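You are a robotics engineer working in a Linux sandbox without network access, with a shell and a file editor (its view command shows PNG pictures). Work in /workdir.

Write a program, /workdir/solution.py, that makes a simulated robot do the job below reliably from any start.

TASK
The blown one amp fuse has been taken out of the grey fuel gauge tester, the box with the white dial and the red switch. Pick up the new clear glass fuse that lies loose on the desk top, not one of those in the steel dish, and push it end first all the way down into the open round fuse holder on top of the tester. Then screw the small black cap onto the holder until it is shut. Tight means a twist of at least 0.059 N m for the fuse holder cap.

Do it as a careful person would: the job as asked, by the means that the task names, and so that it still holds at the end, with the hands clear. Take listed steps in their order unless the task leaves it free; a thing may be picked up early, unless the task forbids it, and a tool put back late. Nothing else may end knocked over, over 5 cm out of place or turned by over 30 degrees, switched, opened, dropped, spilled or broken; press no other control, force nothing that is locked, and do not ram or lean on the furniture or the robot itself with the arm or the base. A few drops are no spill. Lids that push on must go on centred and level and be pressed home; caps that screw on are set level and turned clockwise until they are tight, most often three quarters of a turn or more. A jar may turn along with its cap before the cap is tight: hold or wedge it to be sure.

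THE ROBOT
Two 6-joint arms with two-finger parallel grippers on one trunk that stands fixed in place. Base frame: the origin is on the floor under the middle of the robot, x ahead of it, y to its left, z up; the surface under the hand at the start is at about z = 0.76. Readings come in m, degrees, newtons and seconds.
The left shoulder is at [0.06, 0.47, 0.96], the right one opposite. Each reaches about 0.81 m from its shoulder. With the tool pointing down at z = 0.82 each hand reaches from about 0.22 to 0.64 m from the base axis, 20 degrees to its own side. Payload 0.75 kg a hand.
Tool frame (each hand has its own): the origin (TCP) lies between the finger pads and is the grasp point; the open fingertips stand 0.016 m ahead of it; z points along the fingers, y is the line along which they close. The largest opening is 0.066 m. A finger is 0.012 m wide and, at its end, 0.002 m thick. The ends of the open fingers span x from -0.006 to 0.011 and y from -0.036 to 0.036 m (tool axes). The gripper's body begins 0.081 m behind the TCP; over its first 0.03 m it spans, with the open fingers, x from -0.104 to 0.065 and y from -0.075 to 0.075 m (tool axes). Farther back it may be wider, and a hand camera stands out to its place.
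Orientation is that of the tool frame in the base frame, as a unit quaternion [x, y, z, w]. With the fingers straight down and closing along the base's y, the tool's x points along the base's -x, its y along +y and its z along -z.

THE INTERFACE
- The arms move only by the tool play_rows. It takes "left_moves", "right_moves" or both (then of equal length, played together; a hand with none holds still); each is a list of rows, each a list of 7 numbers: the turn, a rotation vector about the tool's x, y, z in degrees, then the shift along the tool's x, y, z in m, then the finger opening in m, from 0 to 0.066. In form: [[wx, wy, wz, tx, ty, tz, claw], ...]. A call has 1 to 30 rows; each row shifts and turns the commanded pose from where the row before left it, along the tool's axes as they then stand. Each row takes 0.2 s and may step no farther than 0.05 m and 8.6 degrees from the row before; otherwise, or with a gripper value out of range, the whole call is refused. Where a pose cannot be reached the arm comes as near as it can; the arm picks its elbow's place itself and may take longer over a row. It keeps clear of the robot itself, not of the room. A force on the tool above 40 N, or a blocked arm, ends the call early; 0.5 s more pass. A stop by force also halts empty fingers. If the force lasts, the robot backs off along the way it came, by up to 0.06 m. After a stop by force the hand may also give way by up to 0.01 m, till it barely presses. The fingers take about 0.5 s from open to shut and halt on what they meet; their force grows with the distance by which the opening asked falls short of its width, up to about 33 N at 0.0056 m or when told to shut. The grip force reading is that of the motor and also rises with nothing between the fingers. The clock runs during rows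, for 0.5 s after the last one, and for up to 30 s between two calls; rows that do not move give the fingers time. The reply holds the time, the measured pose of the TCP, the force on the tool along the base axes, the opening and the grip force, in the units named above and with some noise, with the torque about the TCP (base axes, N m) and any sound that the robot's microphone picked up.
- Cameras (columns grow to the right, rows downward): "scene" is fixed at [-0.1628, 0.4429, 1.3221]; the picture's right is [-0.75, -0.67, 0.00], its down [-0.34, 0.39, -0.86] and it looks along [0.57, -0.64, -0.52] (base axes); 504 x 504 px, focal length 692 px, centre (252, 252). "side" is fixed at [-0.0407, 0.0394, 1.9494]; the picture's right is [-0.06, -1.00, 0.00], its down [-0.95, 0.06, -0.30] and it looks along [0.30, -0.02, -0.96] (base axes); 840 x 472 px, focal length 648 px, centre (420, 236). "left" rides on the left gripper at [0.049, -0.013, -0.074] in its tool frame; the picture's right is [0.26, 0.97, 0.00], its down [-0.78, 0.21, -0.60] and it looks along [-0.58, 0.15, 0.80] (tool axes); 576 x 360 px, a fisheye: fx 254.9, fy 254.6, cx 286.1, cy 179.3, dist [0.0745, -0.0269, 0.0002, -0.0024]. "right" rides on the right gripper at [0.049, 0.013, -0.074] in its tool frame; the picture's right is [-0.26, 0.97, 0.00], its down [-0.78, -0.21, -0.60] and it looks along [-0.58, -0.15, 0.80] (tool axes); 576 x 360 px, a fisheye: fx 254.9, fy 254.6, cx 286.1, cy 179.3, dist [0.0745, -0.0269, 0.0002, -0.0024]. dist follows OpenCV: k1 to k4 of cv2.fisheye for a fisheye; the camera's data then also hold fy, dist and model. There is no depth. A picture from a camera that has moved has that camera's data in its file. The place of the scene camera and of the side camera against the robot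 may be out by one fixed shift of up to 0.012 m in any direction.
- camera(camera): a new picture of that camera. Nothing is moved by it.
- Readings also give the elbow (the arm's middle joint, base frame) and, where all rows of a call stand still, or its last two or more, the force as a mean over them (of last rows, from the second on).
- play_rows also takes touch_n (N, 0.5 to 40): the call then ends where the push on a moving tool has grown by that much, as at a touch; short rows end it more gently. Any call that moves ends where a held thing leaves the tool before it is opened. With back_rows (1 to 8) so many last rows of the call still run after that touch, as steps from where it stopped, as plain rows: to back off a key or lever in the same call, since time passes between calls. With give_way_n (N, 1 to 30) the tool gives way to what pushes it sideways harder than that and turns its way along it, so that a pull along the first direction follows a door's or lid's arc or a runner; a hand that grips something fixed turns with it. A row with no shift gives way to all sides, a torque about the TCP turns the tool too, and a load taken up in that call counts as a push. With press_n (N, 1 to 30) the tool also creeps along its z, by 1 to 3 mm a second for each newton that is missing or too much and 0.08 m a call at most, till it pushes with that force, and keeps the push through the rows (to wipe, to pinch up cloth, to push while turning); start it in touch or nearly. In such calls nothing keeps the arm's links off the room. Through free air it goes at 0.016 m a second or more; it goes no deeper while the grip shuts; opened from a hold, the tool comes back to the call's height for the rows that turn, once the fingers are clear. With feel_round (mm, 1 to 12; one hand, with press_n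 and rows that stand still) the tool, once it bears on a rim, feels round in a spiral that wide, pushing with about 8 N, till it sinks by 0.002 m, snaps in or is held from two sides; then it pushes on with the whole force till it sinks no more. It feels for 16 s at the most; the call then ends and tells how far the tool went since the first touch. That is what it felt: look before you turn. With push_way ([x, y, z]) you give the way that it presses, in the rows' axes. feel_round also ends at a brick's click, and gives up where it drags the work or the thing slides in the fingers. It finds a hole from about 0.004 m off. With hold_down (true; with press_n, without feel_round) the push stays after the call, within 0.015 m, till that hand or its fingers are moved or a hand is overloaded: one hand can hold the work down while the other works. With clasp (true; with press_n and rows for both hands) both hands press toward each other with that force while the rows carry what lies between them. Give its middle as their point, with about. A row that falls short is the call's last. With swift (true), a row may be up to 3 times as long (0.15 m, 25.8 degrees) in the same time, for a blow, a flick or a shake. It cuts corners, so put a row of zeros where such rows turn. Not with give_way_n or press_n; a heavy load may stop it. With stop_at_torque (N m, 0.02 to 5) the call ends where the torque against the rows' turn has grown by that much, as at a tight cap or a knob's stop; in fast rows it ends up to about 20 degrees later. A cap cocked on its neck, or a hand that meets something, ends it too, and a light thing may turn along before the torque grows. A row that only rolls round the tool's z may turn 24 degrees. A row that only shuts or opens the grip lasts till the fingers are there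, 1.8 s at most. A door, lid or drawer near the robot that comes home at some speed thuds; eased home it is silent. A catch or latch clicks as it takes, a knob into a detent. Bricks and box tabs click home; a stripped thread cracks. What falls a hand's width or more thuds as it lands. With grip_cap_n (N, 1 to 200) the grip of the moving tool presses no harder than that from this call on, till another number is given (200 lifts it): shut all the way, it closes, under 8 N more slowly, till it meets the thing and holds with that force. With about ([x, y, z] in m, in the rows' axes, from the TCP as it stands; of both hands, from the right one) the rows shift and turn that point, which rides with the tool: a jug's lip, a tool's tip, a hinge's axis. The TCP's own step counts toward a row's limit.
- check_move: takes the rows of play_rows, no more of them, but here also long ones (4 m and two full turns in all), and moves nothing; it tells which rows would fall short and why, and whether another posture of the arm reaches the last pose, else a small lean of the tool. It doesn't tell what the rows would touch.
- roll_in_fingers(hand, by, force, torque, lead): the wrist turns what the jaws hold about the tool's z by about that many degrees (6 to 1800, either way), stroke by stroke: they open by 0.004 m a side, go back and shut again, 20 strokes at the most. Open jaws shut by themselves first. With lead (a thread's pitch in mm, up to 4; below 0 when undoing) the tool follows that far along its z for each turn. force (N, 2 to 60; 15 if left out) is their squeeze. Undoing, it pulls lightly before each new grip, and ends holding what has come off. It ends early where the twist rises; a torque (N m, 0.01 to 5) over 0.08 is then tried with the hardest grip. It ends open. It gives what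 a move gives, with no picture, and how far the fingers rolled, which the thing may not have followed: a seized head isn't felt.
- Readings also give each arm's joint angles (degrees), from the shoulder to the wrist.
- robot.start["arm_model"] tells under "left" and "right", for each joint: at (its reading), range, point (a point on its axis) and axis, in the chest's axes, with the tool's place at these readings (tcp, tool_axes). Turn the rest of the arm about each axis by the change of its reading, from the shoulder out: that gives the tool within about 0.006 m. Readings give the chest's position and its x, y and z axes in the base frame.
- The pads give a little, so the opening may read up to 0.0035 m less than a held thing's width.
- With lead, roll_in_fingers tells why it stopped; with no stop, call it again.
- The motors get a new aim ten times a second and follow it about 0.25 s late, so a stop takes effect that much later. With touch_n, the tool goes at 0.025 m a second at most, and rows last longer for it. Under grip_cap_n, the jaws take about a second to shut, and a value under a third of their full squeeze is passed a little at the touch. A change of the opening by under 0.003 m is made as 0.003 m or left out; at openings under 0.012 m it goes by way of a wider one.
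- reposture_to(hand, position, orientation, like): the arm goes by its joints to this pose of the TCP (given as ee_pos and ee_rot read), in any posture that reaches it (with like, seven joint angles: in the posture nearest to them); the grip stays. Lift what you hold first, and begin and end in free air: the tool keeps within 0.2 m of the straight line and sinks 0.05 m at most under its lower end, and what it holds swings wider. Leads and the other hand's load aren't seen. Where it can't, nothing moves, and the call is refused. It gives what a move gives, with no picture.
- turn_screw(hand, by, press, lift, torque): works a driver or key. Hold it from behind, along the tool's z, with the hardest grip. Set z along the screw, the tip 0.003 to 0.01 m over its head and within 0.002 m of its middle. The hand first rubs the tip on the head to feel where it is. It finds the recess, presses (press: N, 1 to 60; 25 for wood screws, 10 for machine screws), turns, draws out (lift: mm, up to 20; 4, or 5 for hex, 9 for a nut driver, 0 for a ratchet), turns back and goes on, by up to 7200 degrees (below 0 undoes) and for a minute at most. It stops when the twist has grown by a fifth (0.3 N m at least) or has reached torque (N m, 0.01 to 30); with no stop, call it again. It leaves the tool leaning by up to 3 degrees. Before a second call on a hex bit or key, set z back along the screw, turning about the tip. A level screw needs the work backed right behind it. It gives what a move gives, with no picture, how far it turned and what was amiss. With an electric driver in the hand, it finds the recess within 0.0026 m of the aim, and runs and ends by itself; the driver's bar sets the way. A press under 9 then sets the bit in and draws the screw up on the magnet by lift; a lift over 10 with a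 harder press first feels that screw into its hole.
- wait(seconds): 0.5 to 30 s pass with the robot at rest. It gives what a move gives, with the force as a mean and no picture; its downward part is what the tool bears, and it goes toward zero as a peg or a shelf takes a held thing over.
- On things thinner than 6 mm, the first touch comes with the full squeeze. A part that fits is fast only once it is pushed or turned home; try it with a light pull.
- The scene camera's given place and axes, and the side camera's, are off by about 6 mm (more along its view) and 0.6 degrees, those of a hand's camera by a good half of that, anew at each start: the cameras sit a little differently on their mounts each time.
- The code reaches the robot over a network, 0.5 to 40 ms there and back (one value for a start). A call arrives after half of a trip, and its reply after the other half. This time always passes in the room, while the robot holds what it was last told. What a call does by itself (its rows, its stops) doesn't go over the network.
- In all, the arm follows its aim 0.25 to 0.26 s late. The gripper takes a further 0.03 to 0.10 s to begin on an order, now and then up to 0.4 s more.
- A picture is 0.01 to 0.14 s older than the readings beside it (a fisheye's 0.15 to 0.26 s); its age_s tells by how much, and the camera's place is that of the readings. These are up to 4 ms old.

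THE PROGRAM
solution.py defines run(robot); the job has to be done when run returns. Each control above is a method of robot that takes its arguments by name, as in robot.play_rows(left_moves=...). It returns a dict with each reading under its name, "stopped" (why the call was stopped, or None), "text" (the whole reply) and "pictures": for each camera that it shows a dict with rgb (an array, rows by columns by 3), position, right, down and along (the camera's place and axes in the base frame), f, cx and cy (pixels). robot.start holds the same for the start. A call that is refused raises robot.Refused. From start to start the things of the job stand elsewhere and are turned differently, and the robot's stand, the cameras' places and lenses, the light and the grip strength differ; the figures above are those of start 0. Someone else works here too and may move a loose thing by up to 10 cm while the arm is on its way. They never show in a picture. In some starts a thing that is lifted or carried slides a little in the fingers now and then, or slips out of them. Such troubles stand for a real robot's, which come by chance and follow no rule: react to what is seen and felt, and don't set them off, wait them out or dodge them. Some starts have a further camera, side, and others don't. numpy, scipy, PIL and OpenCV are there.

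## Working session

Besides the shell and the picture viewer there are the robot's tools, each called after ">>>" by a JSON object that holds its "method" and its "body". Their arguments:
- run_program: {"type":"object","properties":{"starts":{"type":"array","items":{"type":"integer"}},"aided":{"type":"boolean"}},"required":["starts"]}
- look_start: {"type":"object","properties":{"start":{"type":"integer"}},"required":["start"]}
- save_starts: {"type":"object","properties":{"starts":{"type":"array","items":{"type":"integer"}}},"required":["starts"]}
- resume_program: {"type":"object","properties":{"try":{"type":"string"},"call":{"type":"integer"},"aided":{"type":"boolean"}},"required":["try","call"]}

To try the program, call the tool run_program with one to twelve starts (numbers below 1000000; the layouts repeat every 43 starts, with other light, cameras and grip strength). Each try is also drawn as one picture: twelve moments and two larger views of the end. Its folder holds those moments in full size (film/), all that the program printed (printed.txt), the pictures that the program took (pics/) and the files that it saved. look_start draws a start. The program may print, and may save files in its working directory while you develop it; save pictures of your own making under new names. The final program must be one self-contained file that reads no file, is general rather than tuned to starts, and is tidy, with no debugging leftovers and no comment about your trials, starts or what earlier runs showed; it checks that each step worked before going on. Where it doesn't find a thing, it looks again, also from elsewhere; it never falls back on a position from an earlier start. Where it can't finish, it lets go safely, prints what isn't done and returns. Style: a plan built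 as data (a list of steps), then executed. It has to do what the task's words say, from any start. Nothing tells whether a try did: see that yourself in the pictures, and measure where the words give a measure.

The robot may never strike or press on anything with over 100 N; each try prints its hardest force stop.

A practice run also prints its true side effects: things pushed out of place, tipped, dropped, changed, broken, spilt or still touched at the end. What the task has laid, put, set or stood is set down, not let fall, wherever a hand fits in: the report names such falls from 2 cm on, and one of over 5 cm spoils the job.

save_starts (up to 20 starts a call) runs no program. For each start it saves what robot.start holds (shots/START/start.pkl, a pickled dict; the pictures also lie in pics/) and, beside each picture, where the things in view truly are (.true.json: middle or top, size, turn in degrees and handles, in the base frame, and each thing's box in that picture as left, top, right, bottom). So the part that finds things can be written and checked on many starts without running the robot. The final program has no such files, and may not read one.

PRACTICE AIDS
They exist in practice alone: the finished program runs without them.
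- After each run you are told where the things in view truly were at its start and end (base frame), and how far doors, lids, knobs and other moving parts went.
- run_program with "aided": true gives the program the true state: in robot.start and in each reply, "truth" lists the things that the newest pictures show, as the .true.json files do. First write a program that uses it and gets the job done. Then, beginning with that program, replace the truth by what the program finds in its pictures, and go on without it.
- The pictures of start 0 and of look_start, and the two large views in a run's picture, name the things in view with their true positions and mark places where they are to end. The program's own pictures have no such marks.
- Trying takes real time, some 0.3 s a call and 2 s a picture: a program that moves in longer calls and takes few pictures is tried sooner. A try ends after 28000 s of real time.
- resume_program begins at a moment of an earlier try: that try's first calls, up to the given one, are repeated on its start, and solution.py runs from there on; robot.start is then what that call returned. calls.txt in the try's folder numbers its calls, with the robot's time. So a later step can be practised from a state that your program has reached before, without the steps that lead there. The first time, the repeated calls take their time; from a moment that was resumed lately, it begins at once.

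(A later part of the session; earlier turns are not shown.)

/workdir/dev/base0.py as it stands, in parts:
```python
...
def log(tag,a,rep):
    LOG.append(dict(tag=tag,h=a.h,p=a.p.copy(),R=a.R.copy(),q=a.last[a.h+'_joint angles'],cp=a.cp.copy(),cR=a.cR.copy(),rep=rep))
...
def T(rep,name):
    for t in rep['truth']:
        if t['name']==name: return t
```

View /workdir/view/f.png

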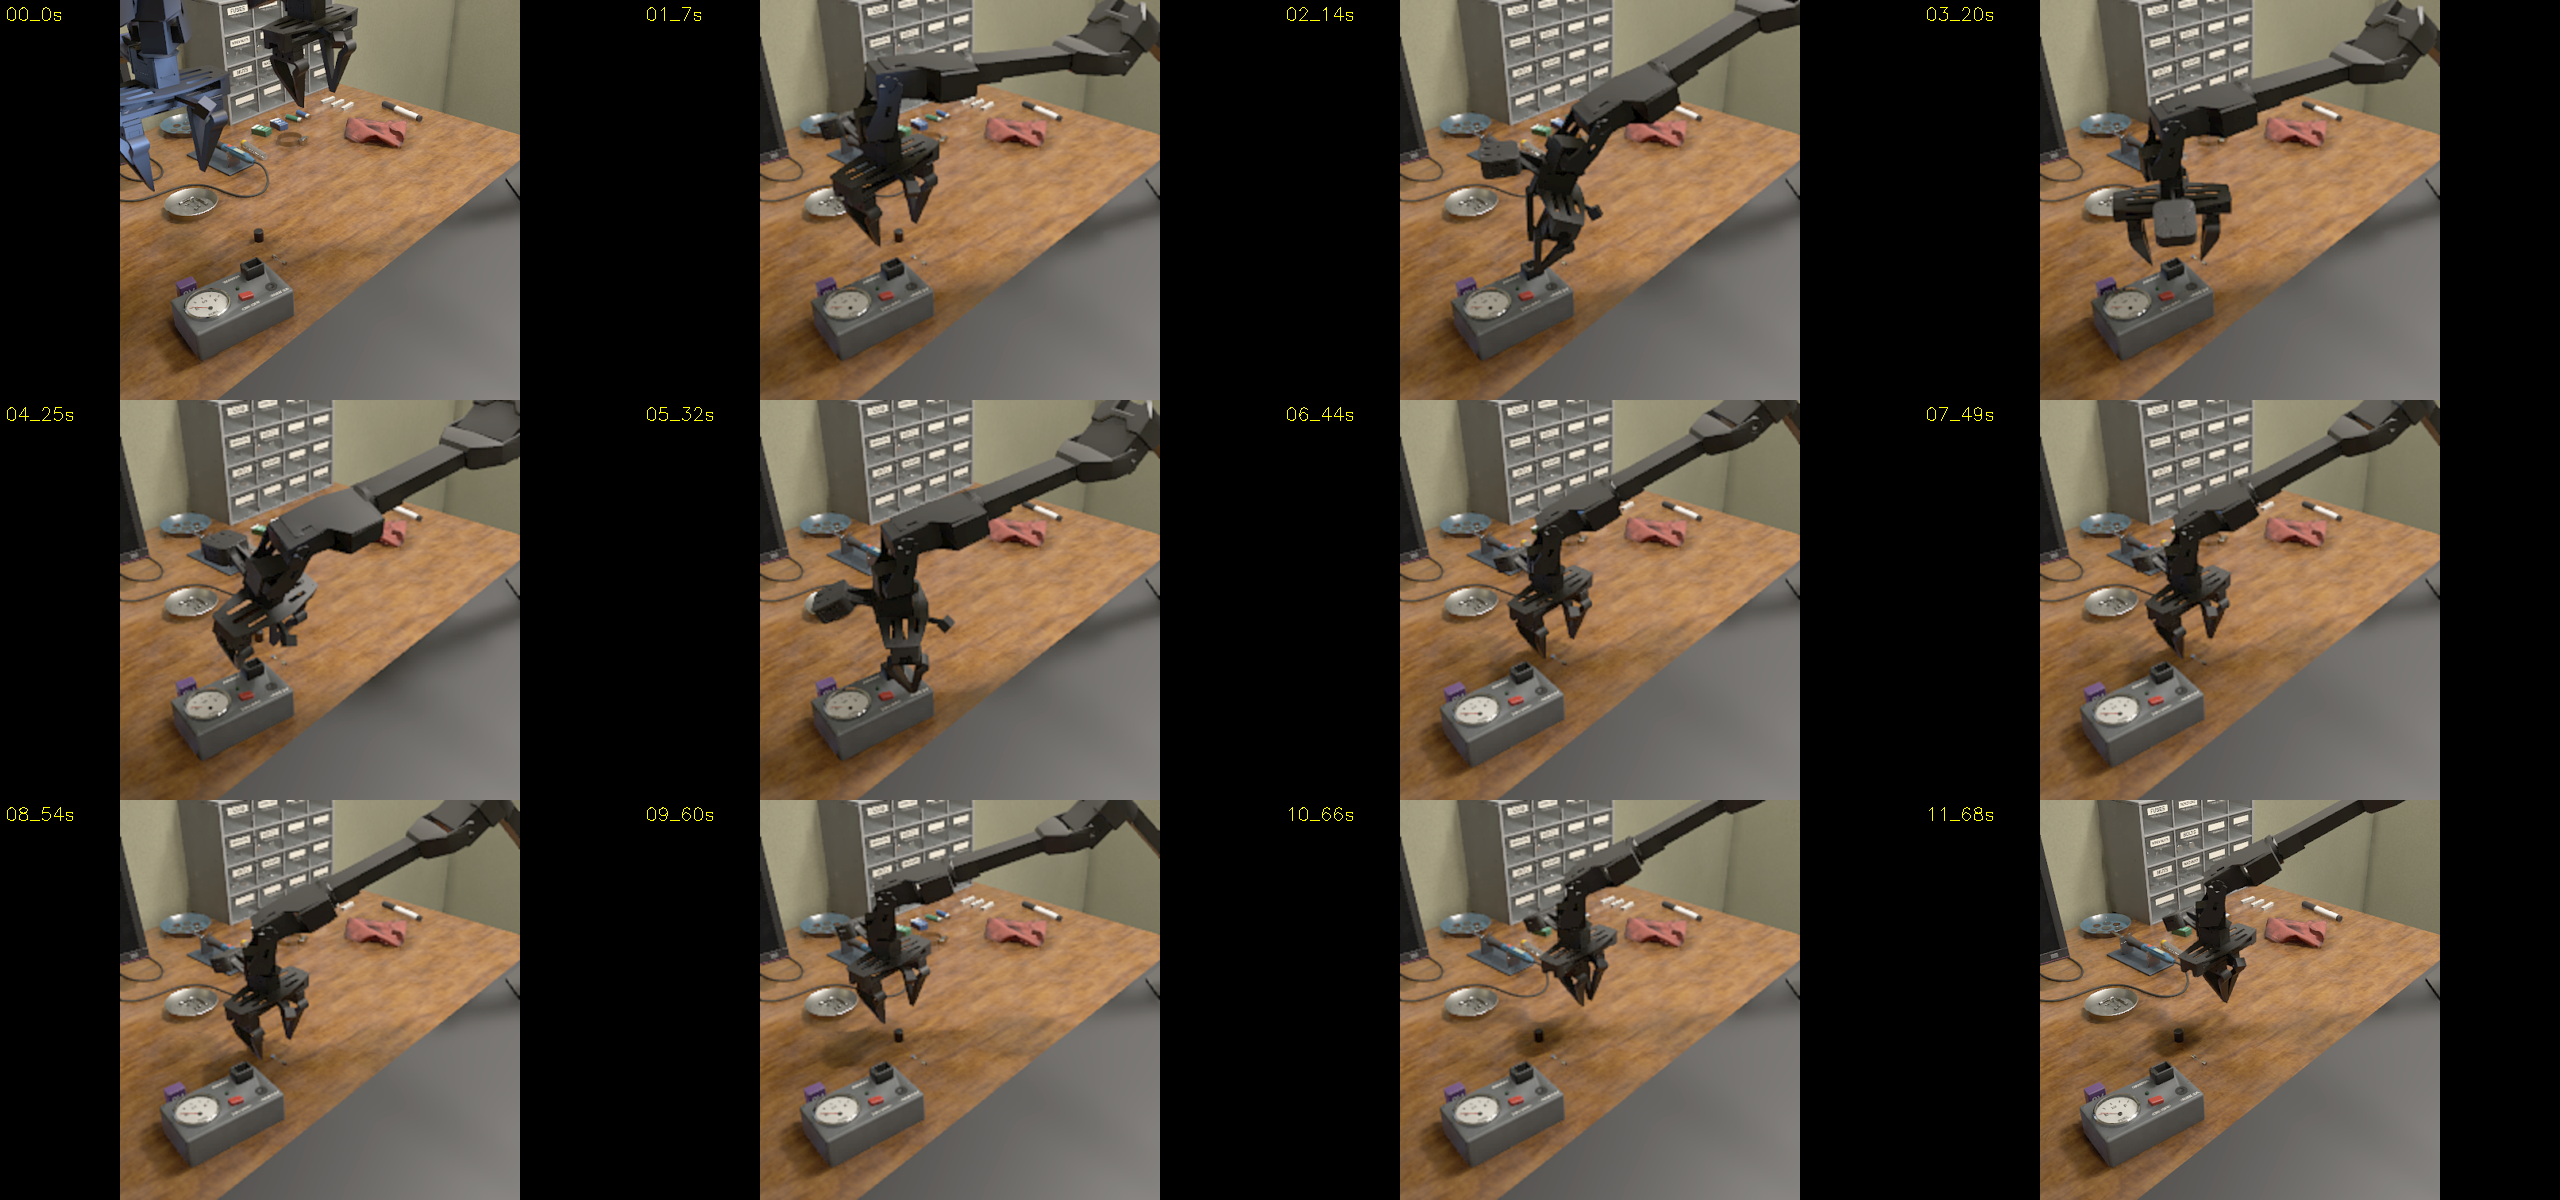

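```bash
cd /workdir; cat > dev/geo.py <<'E'
import numpy as np, cv2, pickle, json, glob
from scipy.spatial.transform import Rotation as Rot
np.set_printoptions(precision=4, suppress=True, linewidth=170)
def rv(v): return Rot.from_rotvec(v).as_matrix()
def proj(c,P):
    x,y,z=P[...,0],P[...,1],P[...,2]
    if 'dist' in c:
        r=np.hypot(x,y)+1e-12; t=np.arctan2(r,z); k=c['dist']; t2=t*t
        s=t*(1+t2*(k[0]+t2*(k[1]+t2*(k[2]+t2*k[3]))))/r
        return np.stack([c['cx']+c['f']*x*s,c['cy']+c['fy']*y*s],-1)
    return np.stack([c['cx']+c['f']*x/z,c['cy']+c['f']*y/z],-1)
def ray(c,uv):
    uv=np.asarray(uv,float); x=(uv[...,0]-c['cx'])/c['f']; y=(uv[...,1]-c['cy'])/c.get('fy',c['f'])
    if 'dist' in c:
        d=np.hypot(x,y)+1e-12; t=d.copy(); k=c['dist']
        for _ in range(12):
            t2=t*t; t=d/(1+t2*(k[0]+t2*(k[1]+t2*(k[2]+t2*k[3]))))
        return np.stack([x/d*np.sin(t),y/d*np.sin(t),np.cos(t)],-1)
    v=np.stack([x,y,np.ones_like(x)],-1); return v/np.linalg.norm(v,axis=-1,keepdims=True)
def campose(c):
    R=np.array([c['right'],c['down'],c['along']]).T; u,_,v=np.linalg.svd(R)
    return u@v,np.array(c['position'])
def sample(img,uv):
    return cv2.remap(img,uv[...,0].astype(np.float32),uv[...,1].astype(np.float32),cv2.INTER_CUBIC)
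def pics(run):
    out=[]
    for e in pickle.load(open(f'runs/{run}/log.pkl','rb')):
        if e['tag'].startswith('pic'):
            e['c']=list(e['rep']['pictures'].values())[0]; e['truth']={t['name']:t for t in e['rep'].get('truth',[])}; out.append(e)
    return out
E
cat > dev/t1.py <<'E'
from geo import *
E=pics('005_start0')[:14]
o=[]
X,Y=np.meshgrid(np.arange(-0.15,0.05,0.0004),np.arange(0.085,-0.045,-0.0004))
for e in E:
    c=e['c']; R,p=campose(c); h=e['truth']['tester fuse holder']; Rt=rv([0,0,np.radians(h['yaw'])]); t=np.array(h['top'][:2]+[0.81])
    P=np.stack([X,Y,0*X],-1)@Rt.T+t
    im=sample(c['rgb'],proj(c,(P-p)@R))[...,::-1].copy()
    for x,y in [(0,0),(-0.041,0),(-0.09,0.009)]:
        cv2.drawMarker(im,(int((x+0.15)/0.0004),int((0.085-y)/0.0004)),(0,255,0),0,10)
    o.append(im)
    print(e['R'].T@(p-e['p']), (e['R'].T@R).T.ravel())
o+= [0*o[0]]*2
cv2.imwrite('view/a.png',np.vstack([np.hstack(o[r:r+4]) for r in range(0,16,4)]))
E
PYTHONPATH=dev python3 dev/t1.py
```

```text
Traceback (most recent call last):
  File "/workdir/dev/t1.py", line 1, in <module>
    from geo import *
  File "/workdir/dev/geo.py", line 1, in <module>
    import numpy as np, cv2, pickle, json, glob
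ModuleNotFoundError: No module named 'cv2'
```

View /workdir/view/a.png

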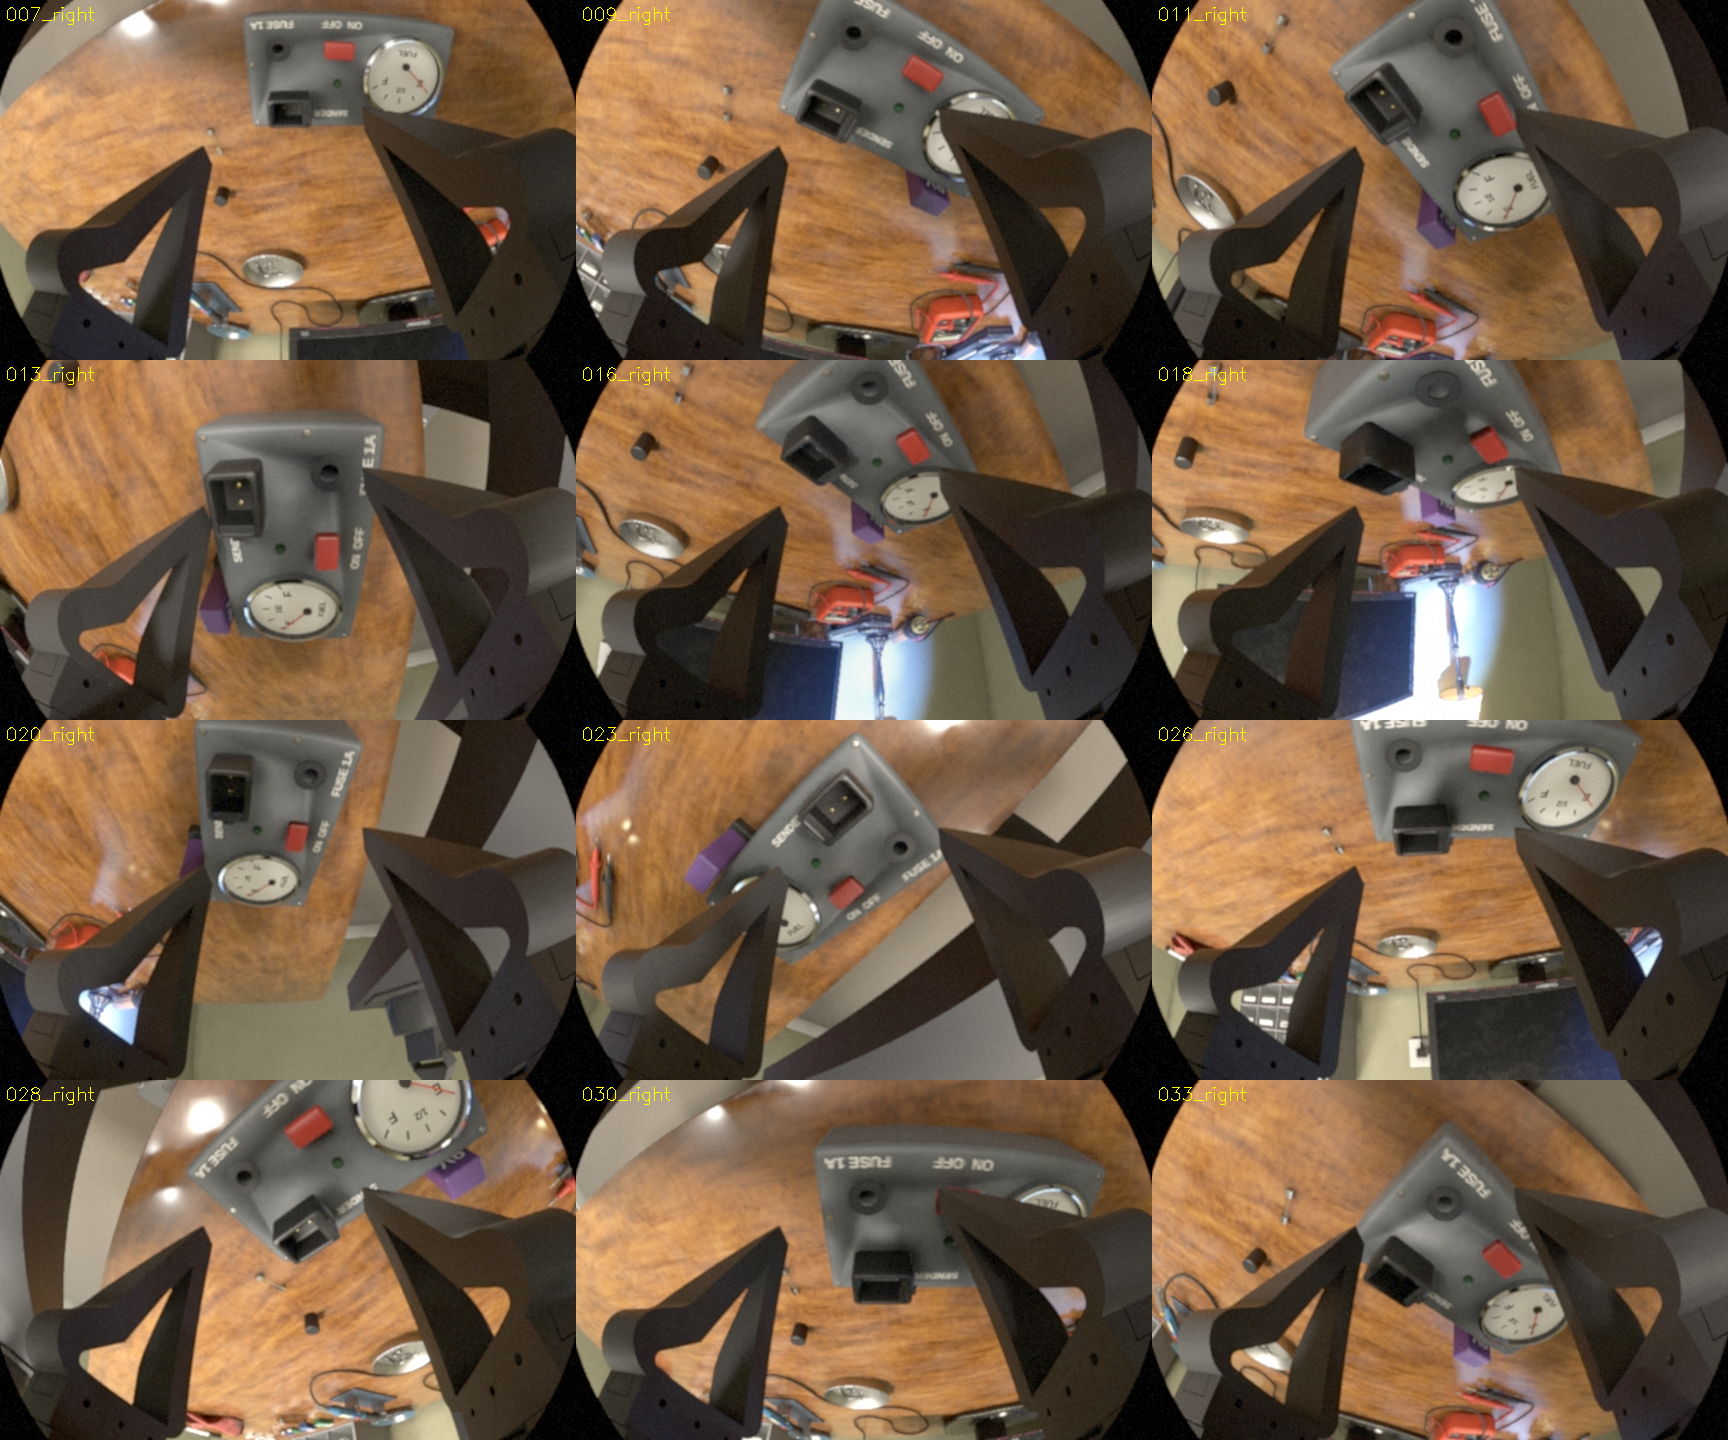

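```bash
cd /workdir; echo $PYTHONPATH; python3 dev/t1.py
```

```text
[ 0.0491  0.0136 -0.0735] [-0.2552  0.9669 -0.0017 -0.7763 -0.2059 -0.5958 -0.5764 -0.1507  0.8031]
[ 0.0487  0.0136 -0.0731] [-0.2532  0.9674 -0.0004 -0.7759 -0.2034 -0.5971 -0.5778 -0.1509  0.8021]
[ 0.0487  0.0136 -0.0733] [-0.2532  0.9674 -0.0005 -0.7761 -0.2035 -0.5968 -0.5775 -0.1507  0.8024]
[ 0.0485  0.0132 -0.0735] [-0.2534  0.9674 -0.0007 -0.7757 -0.2036 -0.5973 -0.578  -0.1508  0.802 ]
[ 0.0488  0.0134 -0.0734] [-0.2567  0.9665 -0.0008 -0.7746 -0.2062 -0.5979 -0.578  -0.1528  0.8016]
[ 0.0493  0.0136 -0.0734] [-0.2534  0.9674 -0.0006 -0.7749 -0.2033 -0.5985 -0.5791 -0.1512  0.8011]
[ 0.0484  0.013  -0.0732] [-0.2551  0.9669 -0.001  -0.7753 -0.2052 -0.5973 -0.5777 -0.1516  0.802 ]
[ 0.048   0.0134 -0.0735] [-0.2542  0.9671  0.0018 -0.7767 -0.203  -0.5963 -0.5763 -0.153   0.8028]
[ 0.0492  0.0129 -0.0739] [-0.255   0.9669 -0.0006 -0.776  -0.205  -0.5964 -0.5768 -0.1516  0.8027]
[ 0.0492  0.0127 -0.0734] [-0.2555  0.9668 -0.0002 -0.776  -0.2053 -0.5964 -0.5766 -0.1522  0.8027]
[ 0.0494  0.013  -0.0737] [-0.2524  0.9676 -0.0009 -0.7774 -0.2033 -0.5952 -0.5761 -0.1495  0.8036]
[ 0.0491  0.0131 -0.0734] [-0.2533  0.9674 -0.0014 -0.7756 -0.2039 -0.5974 -0.5782 -0.1502  0.8019]
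[ 0.0484  0.0132 -0.0733] [-0.2534  0.9674 -0.0009 -0.7764 -0.2039 -0.5963 -0.577  -0.1504  0.8027]
[ 0.0489  0.0137 -0.0735] [-0.255   0.9669  0.0006 -0.7754 -0.2042 -0.5975 -0.5776 -0.1529  0.8019]
```

View /workdir/view/a.png

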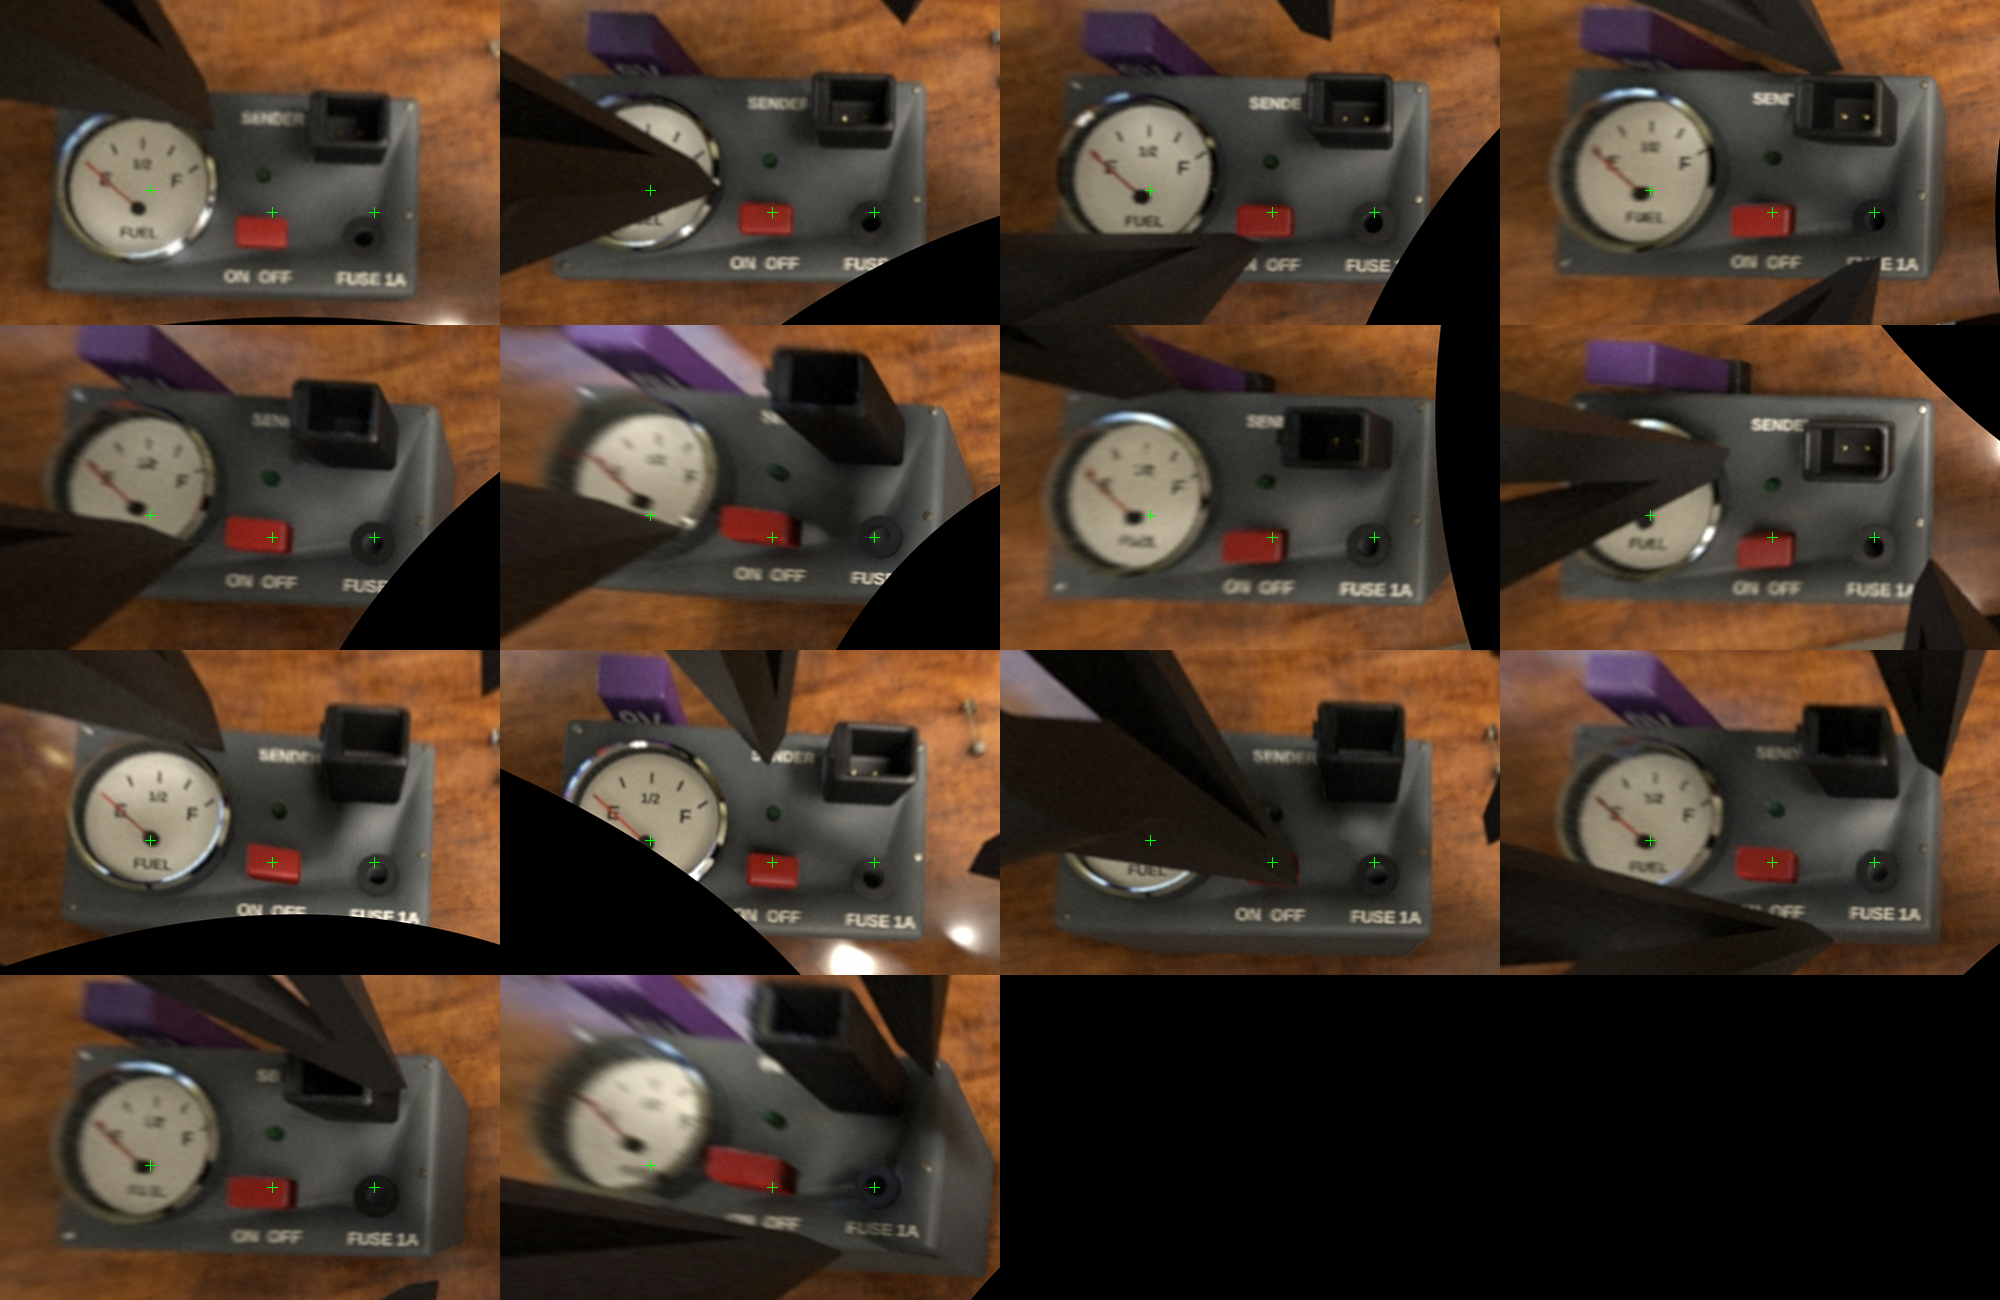

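```bash
cd /workdir; cat > dev/kin.py <<'E'
import numpy as np
from scipy.spatial.transform import Rotation as Rot
def Rz(a): c,s=np.cos(a),np.sin(a); return np.array([[c,-s,0],[s,c,0],[0,0,1.]])
def Ry(a): c,s=np.cos(a),np.sin(a); return np.array([[c,0,s],[0,1.,0],[-s,0,c]])
SH={'left':np.array([0.06,0.47,0.96]),'right':np.array([0.06,-0.47,0.96])}
UP=np.array([0.06,0,0.3]); FORE=0.3; HAND=0.1998
LIM=np.radians([[-175,175],[-104,70],[2,178],[-175,175],[-105,126],[-175,175]])
def qread(h,a):
    s=1 if h=='right' else -1
    return np.radians([s*a[0],a[1],a[3],s*a[4],a[5],s*a[6]])
def chain(h,q):
    R1=Rz(q[0]); R2=R1@Ry(q[1]); e=SH[h]+R2@UP; R3=R2@Ry(q[2]); w=e+R3[:,2]*FORE
    R4=R3@Rz(q[3]); R5=R4@Ry(q[4]); R6=R5@Rz(q[5]); p=w+R6[:,2]*HAND
    return p,R6,np.array([SH[h],SH[h],e,w,w,w]),np.array([R1[:,2],R1[:,1],R2[:,1],R3[:,2],R4[:,1],R5[:,2]])
def fk(h,q): return chain(h,q)[:2]
def jac(h,q):
    p,R,o,a=chain(h,q); return np.vstack([np.cross(a,p-o).T,a.T])
def ik(h,p,R,near=None):
    w=p-R[:,2]*HAND-SH[h]; a=np.arctan2(w[1],w[0]); r=np.hypot(w[0],w[1]); d=np.linalg.norm(w); L=np.linalg.norm(UP); o=np.arctan2(UP[0],UP[2])
    c=(d*d-L*L-FORE**2)/(2*L*FORE)
    if abs(c)>1: return None
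    b=np.arccos(c); q2=np.arctan2(r,w[2])-np.arctan2(FORE*np.sin(b),L+FORE*np.cos(b))-o; q3=b+o
    M=(Rz(a)@Ry(q2+q3)).T@R
    sol=[]
    for s in (1,-1):
        q5=s*np.arccos(np.clip(M[2,2],-1,1)); q4=np.arctan2(s*M[1,2],s*M[0,2]); q6=np.arctan2(s*M[2,1],-s*M[2,0])
        sol.append(np.array([a,q2,q3,q4,q5,q6]))
    return sol[0] if near is None else min(sol,key=lambda q:np.abs(q-near).sum())
E
cat > dev/t2.py <<'E'
from geo import *
from kin import *
L=pickle.load(open('runs/005_start0/log.pkl','rb'))
A=[]
for e in L:
    if e['tag']!='move' or e['h']!='right': continue
    h=e['h']; q=qread(h,e['q']); p,R=fk(h,q); qc=ik(h,e['cp'],e['cR'],q); qm=ik(h,e['p'],e['R'],q)
    F=np.r_[e['rep'][h+'_contact_force'],e['rep'][h+'_wrist_torque']]; tau=jac(h,q).T@F
    A.append(np.r_[np.degrees(qc-qm),tau])
    print(np.round((p-e['p'])*1e3,1),np.round(np.degrees(qc-qm),2),np.round(tau,2))
A=np.array(A)
for j in range(6): print(j,np.polyfit(A[:,j],A[:,6+j],1),np.corrcoef(A[:,j],A[:,6+j])[0,1])
E
python3 dev/t2.py
```

```text
[ 0.4  0.1 -0.9] [-0.01  0.05 -0.07  0.09  0.09 -0.  ] [ 0.23 -0.75 -1.78  0.21 -0.79 -0.06]
[ 0.3 -0.   0. ] [-0.01  0.05 -0.09  0.09  0.11 -0.  ] [-0.4  -0.58 -1.28 -0.07 -0.44 -0.04]
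[ 0.3 -0.   0. ] [-0.01  0.05 -0.09  0.09  0.11 -0.  ] [-0.11 -0.59 -1.42  0.03 -0.59 -0.04]
[0.3 0.6 0.2] [ 0.12  0.63 -0.55  0.26 -0.08  0.11] [-0.52  4.46  7.7  -0.19  5.88 -0.02]
[ 0.1  0.2 -0.9] [-0.05  0.27  0.04  0.16 -0.31 -0.4 ] [ 0.19  5.43  8.26 -0.01  6.68  0.05]
[ 0.2  0.1 -0.2] [ 0.06  0.28  0.4   0.35 -0.36 -0.47] [ 0.03 -1.1   0.73  0.13  1.77  0.04]
[ 0.2  0.1 -0.2] [ 0.12 -2.46  1.42  0.4  -0.93 -0.42] [-0.39 -1.97 -7.19 -0.11 -6.37  0.03]
[-0.1  0.6 -0.1] [ 0.21 -1.79  0.73 -0.09 -0.65  0.75] [ 0.19 -0.03 -5.74 -0.11 -3.69  0.05]
[ 0.5  0.4 -0.2] [ 0.32 -1.66  0.74 -0.73 -0.76  0.64] [ 0.68  1.97 -3.34 -0.1  -1.77  0.06]
[ 0.2  0.3 -0.6] [-0.11  0.66 -0.72  0.45  0.32 -0.22] [ 1.74  2.26  6.49 -0.24  4.03 -0.04]
[ 0.5 -0.1 -0.5] [ 0.13  0.55 -0.64  0.08  0.45 -0.38] [-0.58  4.33  8.11 -0.05  5.78  0.06]
[0.  0.6 0.2] [-0.01  0.57 -0.8   0.55  0.35 -0.05] [-2.07  2.77  6.9   0.52  4.66  0.01]
[ 0.3 -0.1 -0.3] [-0.29  0.47 -0.52  0.79  0.35 -0.03] [ 0.1   3.73  7.66 -0.05  5.67 -0.11]
[0.1 0.6 0.1] [-0.09 -1.7   0.04  0.67  0.19 -0.7 ] [ 0.39 -2.23 -7.36  0.09 -5.66  0.04]
[-0.1 -0.1 -1.1] [-0.09 -1.29  0.39  0.45 -0.13 -0.53] [ 0.2   1.2  -0.53 -0.05 -1.3   0.  ]
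[ 0.   0.1 -0.5] [ 0.03 -1.14  0.16  0.37 -0.02 -0.7 ] [-0.65  0.99 -0.28 -0.29 -0.89  0.02]
[-0.3  0.2 -0.8] [ 0.14 -1.67  0.58  0.04 -0.46  0.26] [ 0.26  0.03 -5.09 -0.16 -2.73  0.07]
[-0.3  0.1 -0.1] [-0.18  0.83 -0.87  0.16  0.59  0.35] [ 0.36  2.42  6.81  0.01  4.34 -0.05]
[ 0.6 -0.1 -0.2] [-0.17  0.74  0.47  0.12 -0.4   0.02] [-0.38 -3.32 -3.16 -0.08 -0.87  0.01]
[-0.1  0.5 -0.1] [-0.13  0.75  0.46  0.02 -0.48  0.09] [ 0.43 -3.26 -2.99  0.2  -0.81  0.04]
[ 0.3  0.1 -0.1] [-0.17  0.53  0.2   0.08 -0.25  0.02] [ 0.02 -0.37  1.79  0.07  1.58  0.02]
[0.3 0.2 0.1] [-0.23  0.61  0.01  0.08 -0.13 -0.03] [ 0.2  -0.67  1.56  0.14  1.52  0.01]
[0.1 0.3 0.1] [-0.16  0.64 -0.26  0.08  0.09 -0.19] [0.21 1.51 5.49 0.18 3.45 0.05]
[-0.2  0.1 -0.9] [-0.21  0.72 -0.38  0.08  0.14 -0.25] [0.22 1.12 4.86 0.15 3.12 0.  ]
[0.4 0.4 0.4] [-0.23  0.67 -0.45  0.15  0.18 -0.3 ] [0.33 1.22 4.71 0.2  3.07 0.05]
[-0.2  0.5 -0.5] [-0.23  0.65 -0.52  0.15  0.26 -0.42] [0.23 2.5  7.01 0.17 4.22 0.04]
[-0.   0.5 -0.4] [-0.21  0.73 -0.6   0.15  0.26 -0.4 ] [-0.06  2.27  6.57  0.11  3.99  0.04]
[ 0.3  0.2 -0.5] [-0.21  0.68 -0.56  0.13  0.11 -0.5 ] [0.23 2.45 6.6  0.2  3.99 0.07]
[ 0.   0.2 -0.4] [-0.11  0.63 -0.29  0.05 -0.01 -0.36] [0.59 2.5  6.75 0.29 4.04 0.06]
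[ 0.2  0.6 -0.5] [-0.05  0.57 -0.25  0.05 -0.   -0.31] [-0.08  2.49  6.64  0.05  3.96  0.04]
[ 0.   0.2 -0.3] [-0.02  0.63 -0.4   0.05  0.1  -0.27] [0.23 2.23 6.05 0.09 3.67 0.  ]
[0.3 0.5 0.3] [ 0.03  0.7  -0.56  0.05  0.18 -0.22] [-0.41  2.45  6.52 -0.11  3.91  0.01]
[ 0.2  0.3 -0.2] [ 0.07  0.52 -0.27  0.05  0.08 -0.18] [-0.07  2.73  6.84  0.04  4.06  0.02]
[-0.1 -0.  -0.3] [ 0.12  0.61 -0.43  0.05  0.14 -0.02] [-0.47  2.28  6.43 -0.1   3.93  0.  ]
[ 0.   0.1 -0.1] [ 0.16  0.72 -0.6   0.05  0.2   0.02] [-0.98  2.39  6.77 -0.25  4.16  0.03]
[-0.2  0.2 -0.1] [ 0.14  0.53 -0.4   0.05  0.2   0.  ] [ 0.03  2.71  6.93  0.02  4.15 -0.02]
[0.1 0.6 0.3] [ 0.13  0.45 -0.39  0.05  0.26 -0.01] [-0.42  2.56  6.54 -0.1   3.91  0.  ]
[-0.1  0.2  0.2] [ 0.1   0.39 -0.39  0.13  0.23  0.04] [ 0.12  2.35  6.47  0.09  3.96 -0.05]
[0.2 0.5 0.4] [ 0.07  0.31 -0.34  0.2   0.17 -0.02] [-0.19  2.65  5.56 -0.03  3.1  -0.03]
[-0.   0.1 -0.6] [ 0.08  0.28 -0.42  0.13  0.37  0.03] [-0.39  1.58  4.73 -0.13  2.86 -0.01]
[ 0.2  0.  -1. ] [ 0.07  0.29 -0.5   0.1   0.28  0.03] [-0.15  2.28  4.88  0.01  2.69  0.02]
[ 0.5  0.3 -0.6] [ 0.06  0.21 -0.46  0.1   0.33  0.02] [-0.39  1.86  4.36 -0.06  2.47 -0.01]
[ 0.4  0.2 -0.7] [ 0.04  0.13 -0.45  0.18  0.29 -0.04] [-0.27  1.34  3.4  -0.07  1.9  -0.03]
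[ 0.4  0.  -0.8] [ 0.04  0.01 -0.33  0.15  0.14 -0.03] [-0.06  1.48  2.78 -0.01  1.34 -0.02]
[ 0.2 -0.1 -0.7] [-0.31  0.46 -0.36  0.18  0.22 -0.48] [ 0.06  3.02  7.1  -0.05  4.72 -0.02]
[-0.2  0.9  0. ] [ 0.22 -1.68  0.83 -1.   -0.49  0.65] [ 1.31  0.97 -4.59 -0.57 -2.93  0.07]
[0.4 0.5 0.3] [-0.15 -1.33 -0.59 -0.05  0.54 -0.24] [ 0.34  3.87  2.39  0.06 -0.13  0.  ]
[ 0.4  0.5 -0.4] [-0.14 -1.22 -0.55 -0.05  0.39 -0.12] [-0.07  2.84  0.48  0.05 -0.82  0.02]
[ 0.1  0.3 -0.8] [-0.13 -1.24 -0.43 -0.05  0.29 -0.11] [ 0.21  2.91  0.78  0.1  -0.56 -0.04]
[ 0.1  0.1 -0.1] [-0.15 -1.22 -0.14 -0.05 -0.02 -0.13] [ 0.33  2.3   1.09  0.15 -0.26 -0.  ]
[ 0.4  0.3 -0.4] [-0.16 -1.13 -0.23 -0.06  0.3  -0.13] [ 0.26  1.07 -2.45  0.17 -1.91  0.02]
0 [-0.7596 -0.0117] -0.20602437697381973
1 [0.4635 1.5505] 0.228358795966538
2 [-7.6177  1.4805] -0.8019042032610895
3 [ 0.1936 -0.01  ] 0.3047595145627325
4 [4.8722 1.4951] 0.528351322575321
5 [-0.0119  0.008 ] -0.09145312336653091
```

```bash
cd /workdir; cat > dev/base1.py <<'E'
import pickle, time
np.set_printoptions(precision=3, suppress=True, linewidth=150)
LOG=[]
def rv(v): return Rot.from_rotvec(v).as_matrix()
def tool(yaw=0.0, tilt=0.0):
    return rv([0,0,np.radians(yaw)])@np.diag([-1.,1,-1])@rv([0,np.radians(-tilt),0])
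HULL=np.array([[x,y,z] for x,y,z in [(0.006,0.036,0.016),(-0.006,0.036,0.016),(0.006,-0.036,0.016),(-0.006,-0.036,0.016),(-0.104,0.03,-0.081),(-0.104,-0.03,-0.081),(-0.13,0,-0.12),(0.065,0.025,-0.07),(0.065,-0.025,-0.07),(0.03,0.075,-0.081),(0.03,-0.075,-0.081),(-0.03,0.075,-0.081),(-0.03,-0.075,-0.081)]])
def low(h,q):
    p,R=fk(h,q); return (HULL@R.T+p)[:,2].min()
def ok(q,m=0.08): return q is not None and np.all(q>LIM[:,0]+m) and np.all(q<LIM[:,1]-m) and q[2]>np.radians(22)
BAND=np.radians([[-0.15,0.15],[-1.3,0.6],[-0.4,0.4],[-0.2,0.2],[-0.2,0.2],[-0.3,0.3]])
class Arm:
    def __init__(s,robot,h):
        s.r=robot; s.h=h; s.upd(robot.start); s.cmd=s.q.copy(); s.claw=min(0.066,max(0,s.last[h+'_opening']))
    def upd(s,rep):
        s.last=rep; s.p=np.array(rep[s.h+'_ee_pos']); s.R=Rot.from_quat(rep[s.h+'_ee_rot']).as_matrix()
        a=qread(s.h,rep[s.h+'_joint angles']); q=ik(s.h,s.p,s.R,a); s.q=a if q is None else a+np.clip(q-a,-0.001,0.001)
    def play(s,rows,**kw):
        rows=[[float(x) for x in r] for r in rows]
        for i in range(0,len(rows),30):
            rep=s.r.play_rows(**{s.h+'_moves':rows[i:i+30]},**kw); s.upd(rep); log('move',s,rep)
            if rep['stopped']: print('STOP',rep['stopped']); break
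        return rep
    def sweep(s,q,step=0.03,ang=7.0,still=0,n=None,**kw):
        P=[fk(s.h,s.cmd+(q-s.cmd)*t) for t in np.linspace(0,1,9)]
        d=max(np.linalg.norm(a[0]-b[0]) for a,b in zip(P,P[1:]))*8; w=max(Rot.from_matrix(a[1].T@b[1]).magnitude() for a,b in zip(P,P[1:]))*8
        n=n or max(1,int(np.ceil(max(d/step,np.degrees(w)/ang,np.degrees(np.abs(q-s.cmd).max())/10))))
        P=[fk(s.h,s.cmd+(q-s.cmd)*t) for t in np.linspace(0,1,n+1)]
        rows=[list(Rot.from_matrix(a[1].T@b[1]).as_rotvec(degrees=True))+list(a[1].T@(b[0]-a[0]))+[s.claw] for a,b in zip(P,P[1:])]
        s.cmd=q.copy()
        return s.play(rows+[[0]*6+[s.claw]]*still,**kw)
    def go(s,p,R,**kw):
        q=ik(s.h,np.array(p,float),R,s.cmd); return s.sweep(q,**kw)
    def settle(s,p,R,n=5,verbose=True):
        g=ik(s.h,np.array(p,float),R,s.cmd); errs=[(s.p-p)*1e3]
        for i in range(n):
            e=g-s.q; lag=s.cmd-s.q
            want=np.where(e>0,np.maximum(lag,BAND[:,1]),np.minimum(lag,BAND[:,0]))
            new=np.where(np.abs(e)>np.radians([0.04,0.04,0.06,0.12,0.1,0.3]),g+want,s.cmd)
            q0=s.q.copy(); s.sweep(new,still=1); errs.append((s.p-p)*1e3)
            if verbose: print('   e',np.degrees(e),'moved',np.degrees(s.q-q0),'lag',np.degrees(s.cmd-s.q))
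        print(' settle',np.round(np.array(errs),1).tolist())
    def wait(s,t=0.5):
        rep=s.r.wait(seconds=t); s.upd(rep); log('wait',s,rep); return rep
    def grip(s,c,n=1,**kw):
        s.claw=c; rep=s.play([[0]*6+[c]]*n,**kw); print('grip',c,rep[s.h+'_opening'],rep[s.h+'_grip_force']); return rep
    def pic(s,tag='',cam=None):
        rep=s.r.camera(camera=cam or s.h); log('pic '+tag,s,rep); return rep['pictures'][cam or s.h]
    def park(s):
        a=s.cmd[0]*0.5; p=SH[s.h]+[0.22*np.cos(a),0.22*np.sin(a),0.12]
        up=ik(s.h,SH[s.h]+[0.35*np.cos(s.cmd[0]),0.35*np.sin(s.cmd[0]),0.08],tool(np.degrees(s.cmd[0])))
        s.sweep(up); s.sweep(ik(s.h,p,tool(np.degrees(a))))
def log(tag,a,rep):
    cp,cR=fk(a.h,a.cmd)
    LOG.append(dict(tag=tag,h=a.h,p=a.p.copy(),R=a.R.copy(),q=a.q.copy(),cmd=a.cmd.copy(),cp=cp,cR=cR,claw=a.last[a.h+'_opening'],rep=rep))
def dump():
    pickle.dump(LOG,open('log.pkl','wb'))
def T(rep,name):
    for t in rep['truth']:
        if t['name']==name: return t
E
cat > dev/e2.py <<'E'
def run(robot):
    try:
        arms={h:Arm(robot,h) for h in SH}
        for a in arms.values(): a.park()
        t=T(robot.start,'tester fuse holder'); hold=np.array(t['top'][:2]+[0.81]); Rt=rv([0,0,np.radians(t['yaw'])])
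        rng=np.random.default_rng(int(abs(t['yaw'])))
        for h,a in arms.items():
            if np.linalg.norm((hold-SH[h])[:2])>0.62: continue
            for k in range(14):
                for _ in range(5000):
                    R=tool(rng.uniform(-180,180),rng.choice([0,0,-20,-45,-45,20]))
                    p=hold+Rt@[rng.uniform(-0.06,0.01),rng.uniform(-0.01,0.03),rng.uniform(0.06,0.11)]
                    q=ik(h,p,R,a.cmd)
                    if ok(q) and q[4]>0.4 and abs(q[3])<1.5 and min(low(h,a.cmd+(q-a.cmd)*u) for u in np.linspace(0.1,1,20))>0.862: break
                else: continue
                a.sweep(q); e0=a.p-p; a.wait(); e1=a.p-p; 
                print(h,k,'err',e0*1e3,e1*1e3,'lag',np.degrees(a.cmd-a.q))
                a.pic('tester')
                if k%4==1:
                    a.settle(p,R,4); a.pic('tester')
                    p2=p+rng.uniform(-0.002,0.002,3); a.settle(p2,R,4); a.pic('tester')
            a.park()
            for c in [0.03,0.012,0.0]:
                a.grip(c,2); a.pic('fingers')
            a.grip(0.066)
    finally:
        dump()
E
cat dev/kin.py dev/base1.py dev/e2.py > solution.py
```

```text
(no output)
```

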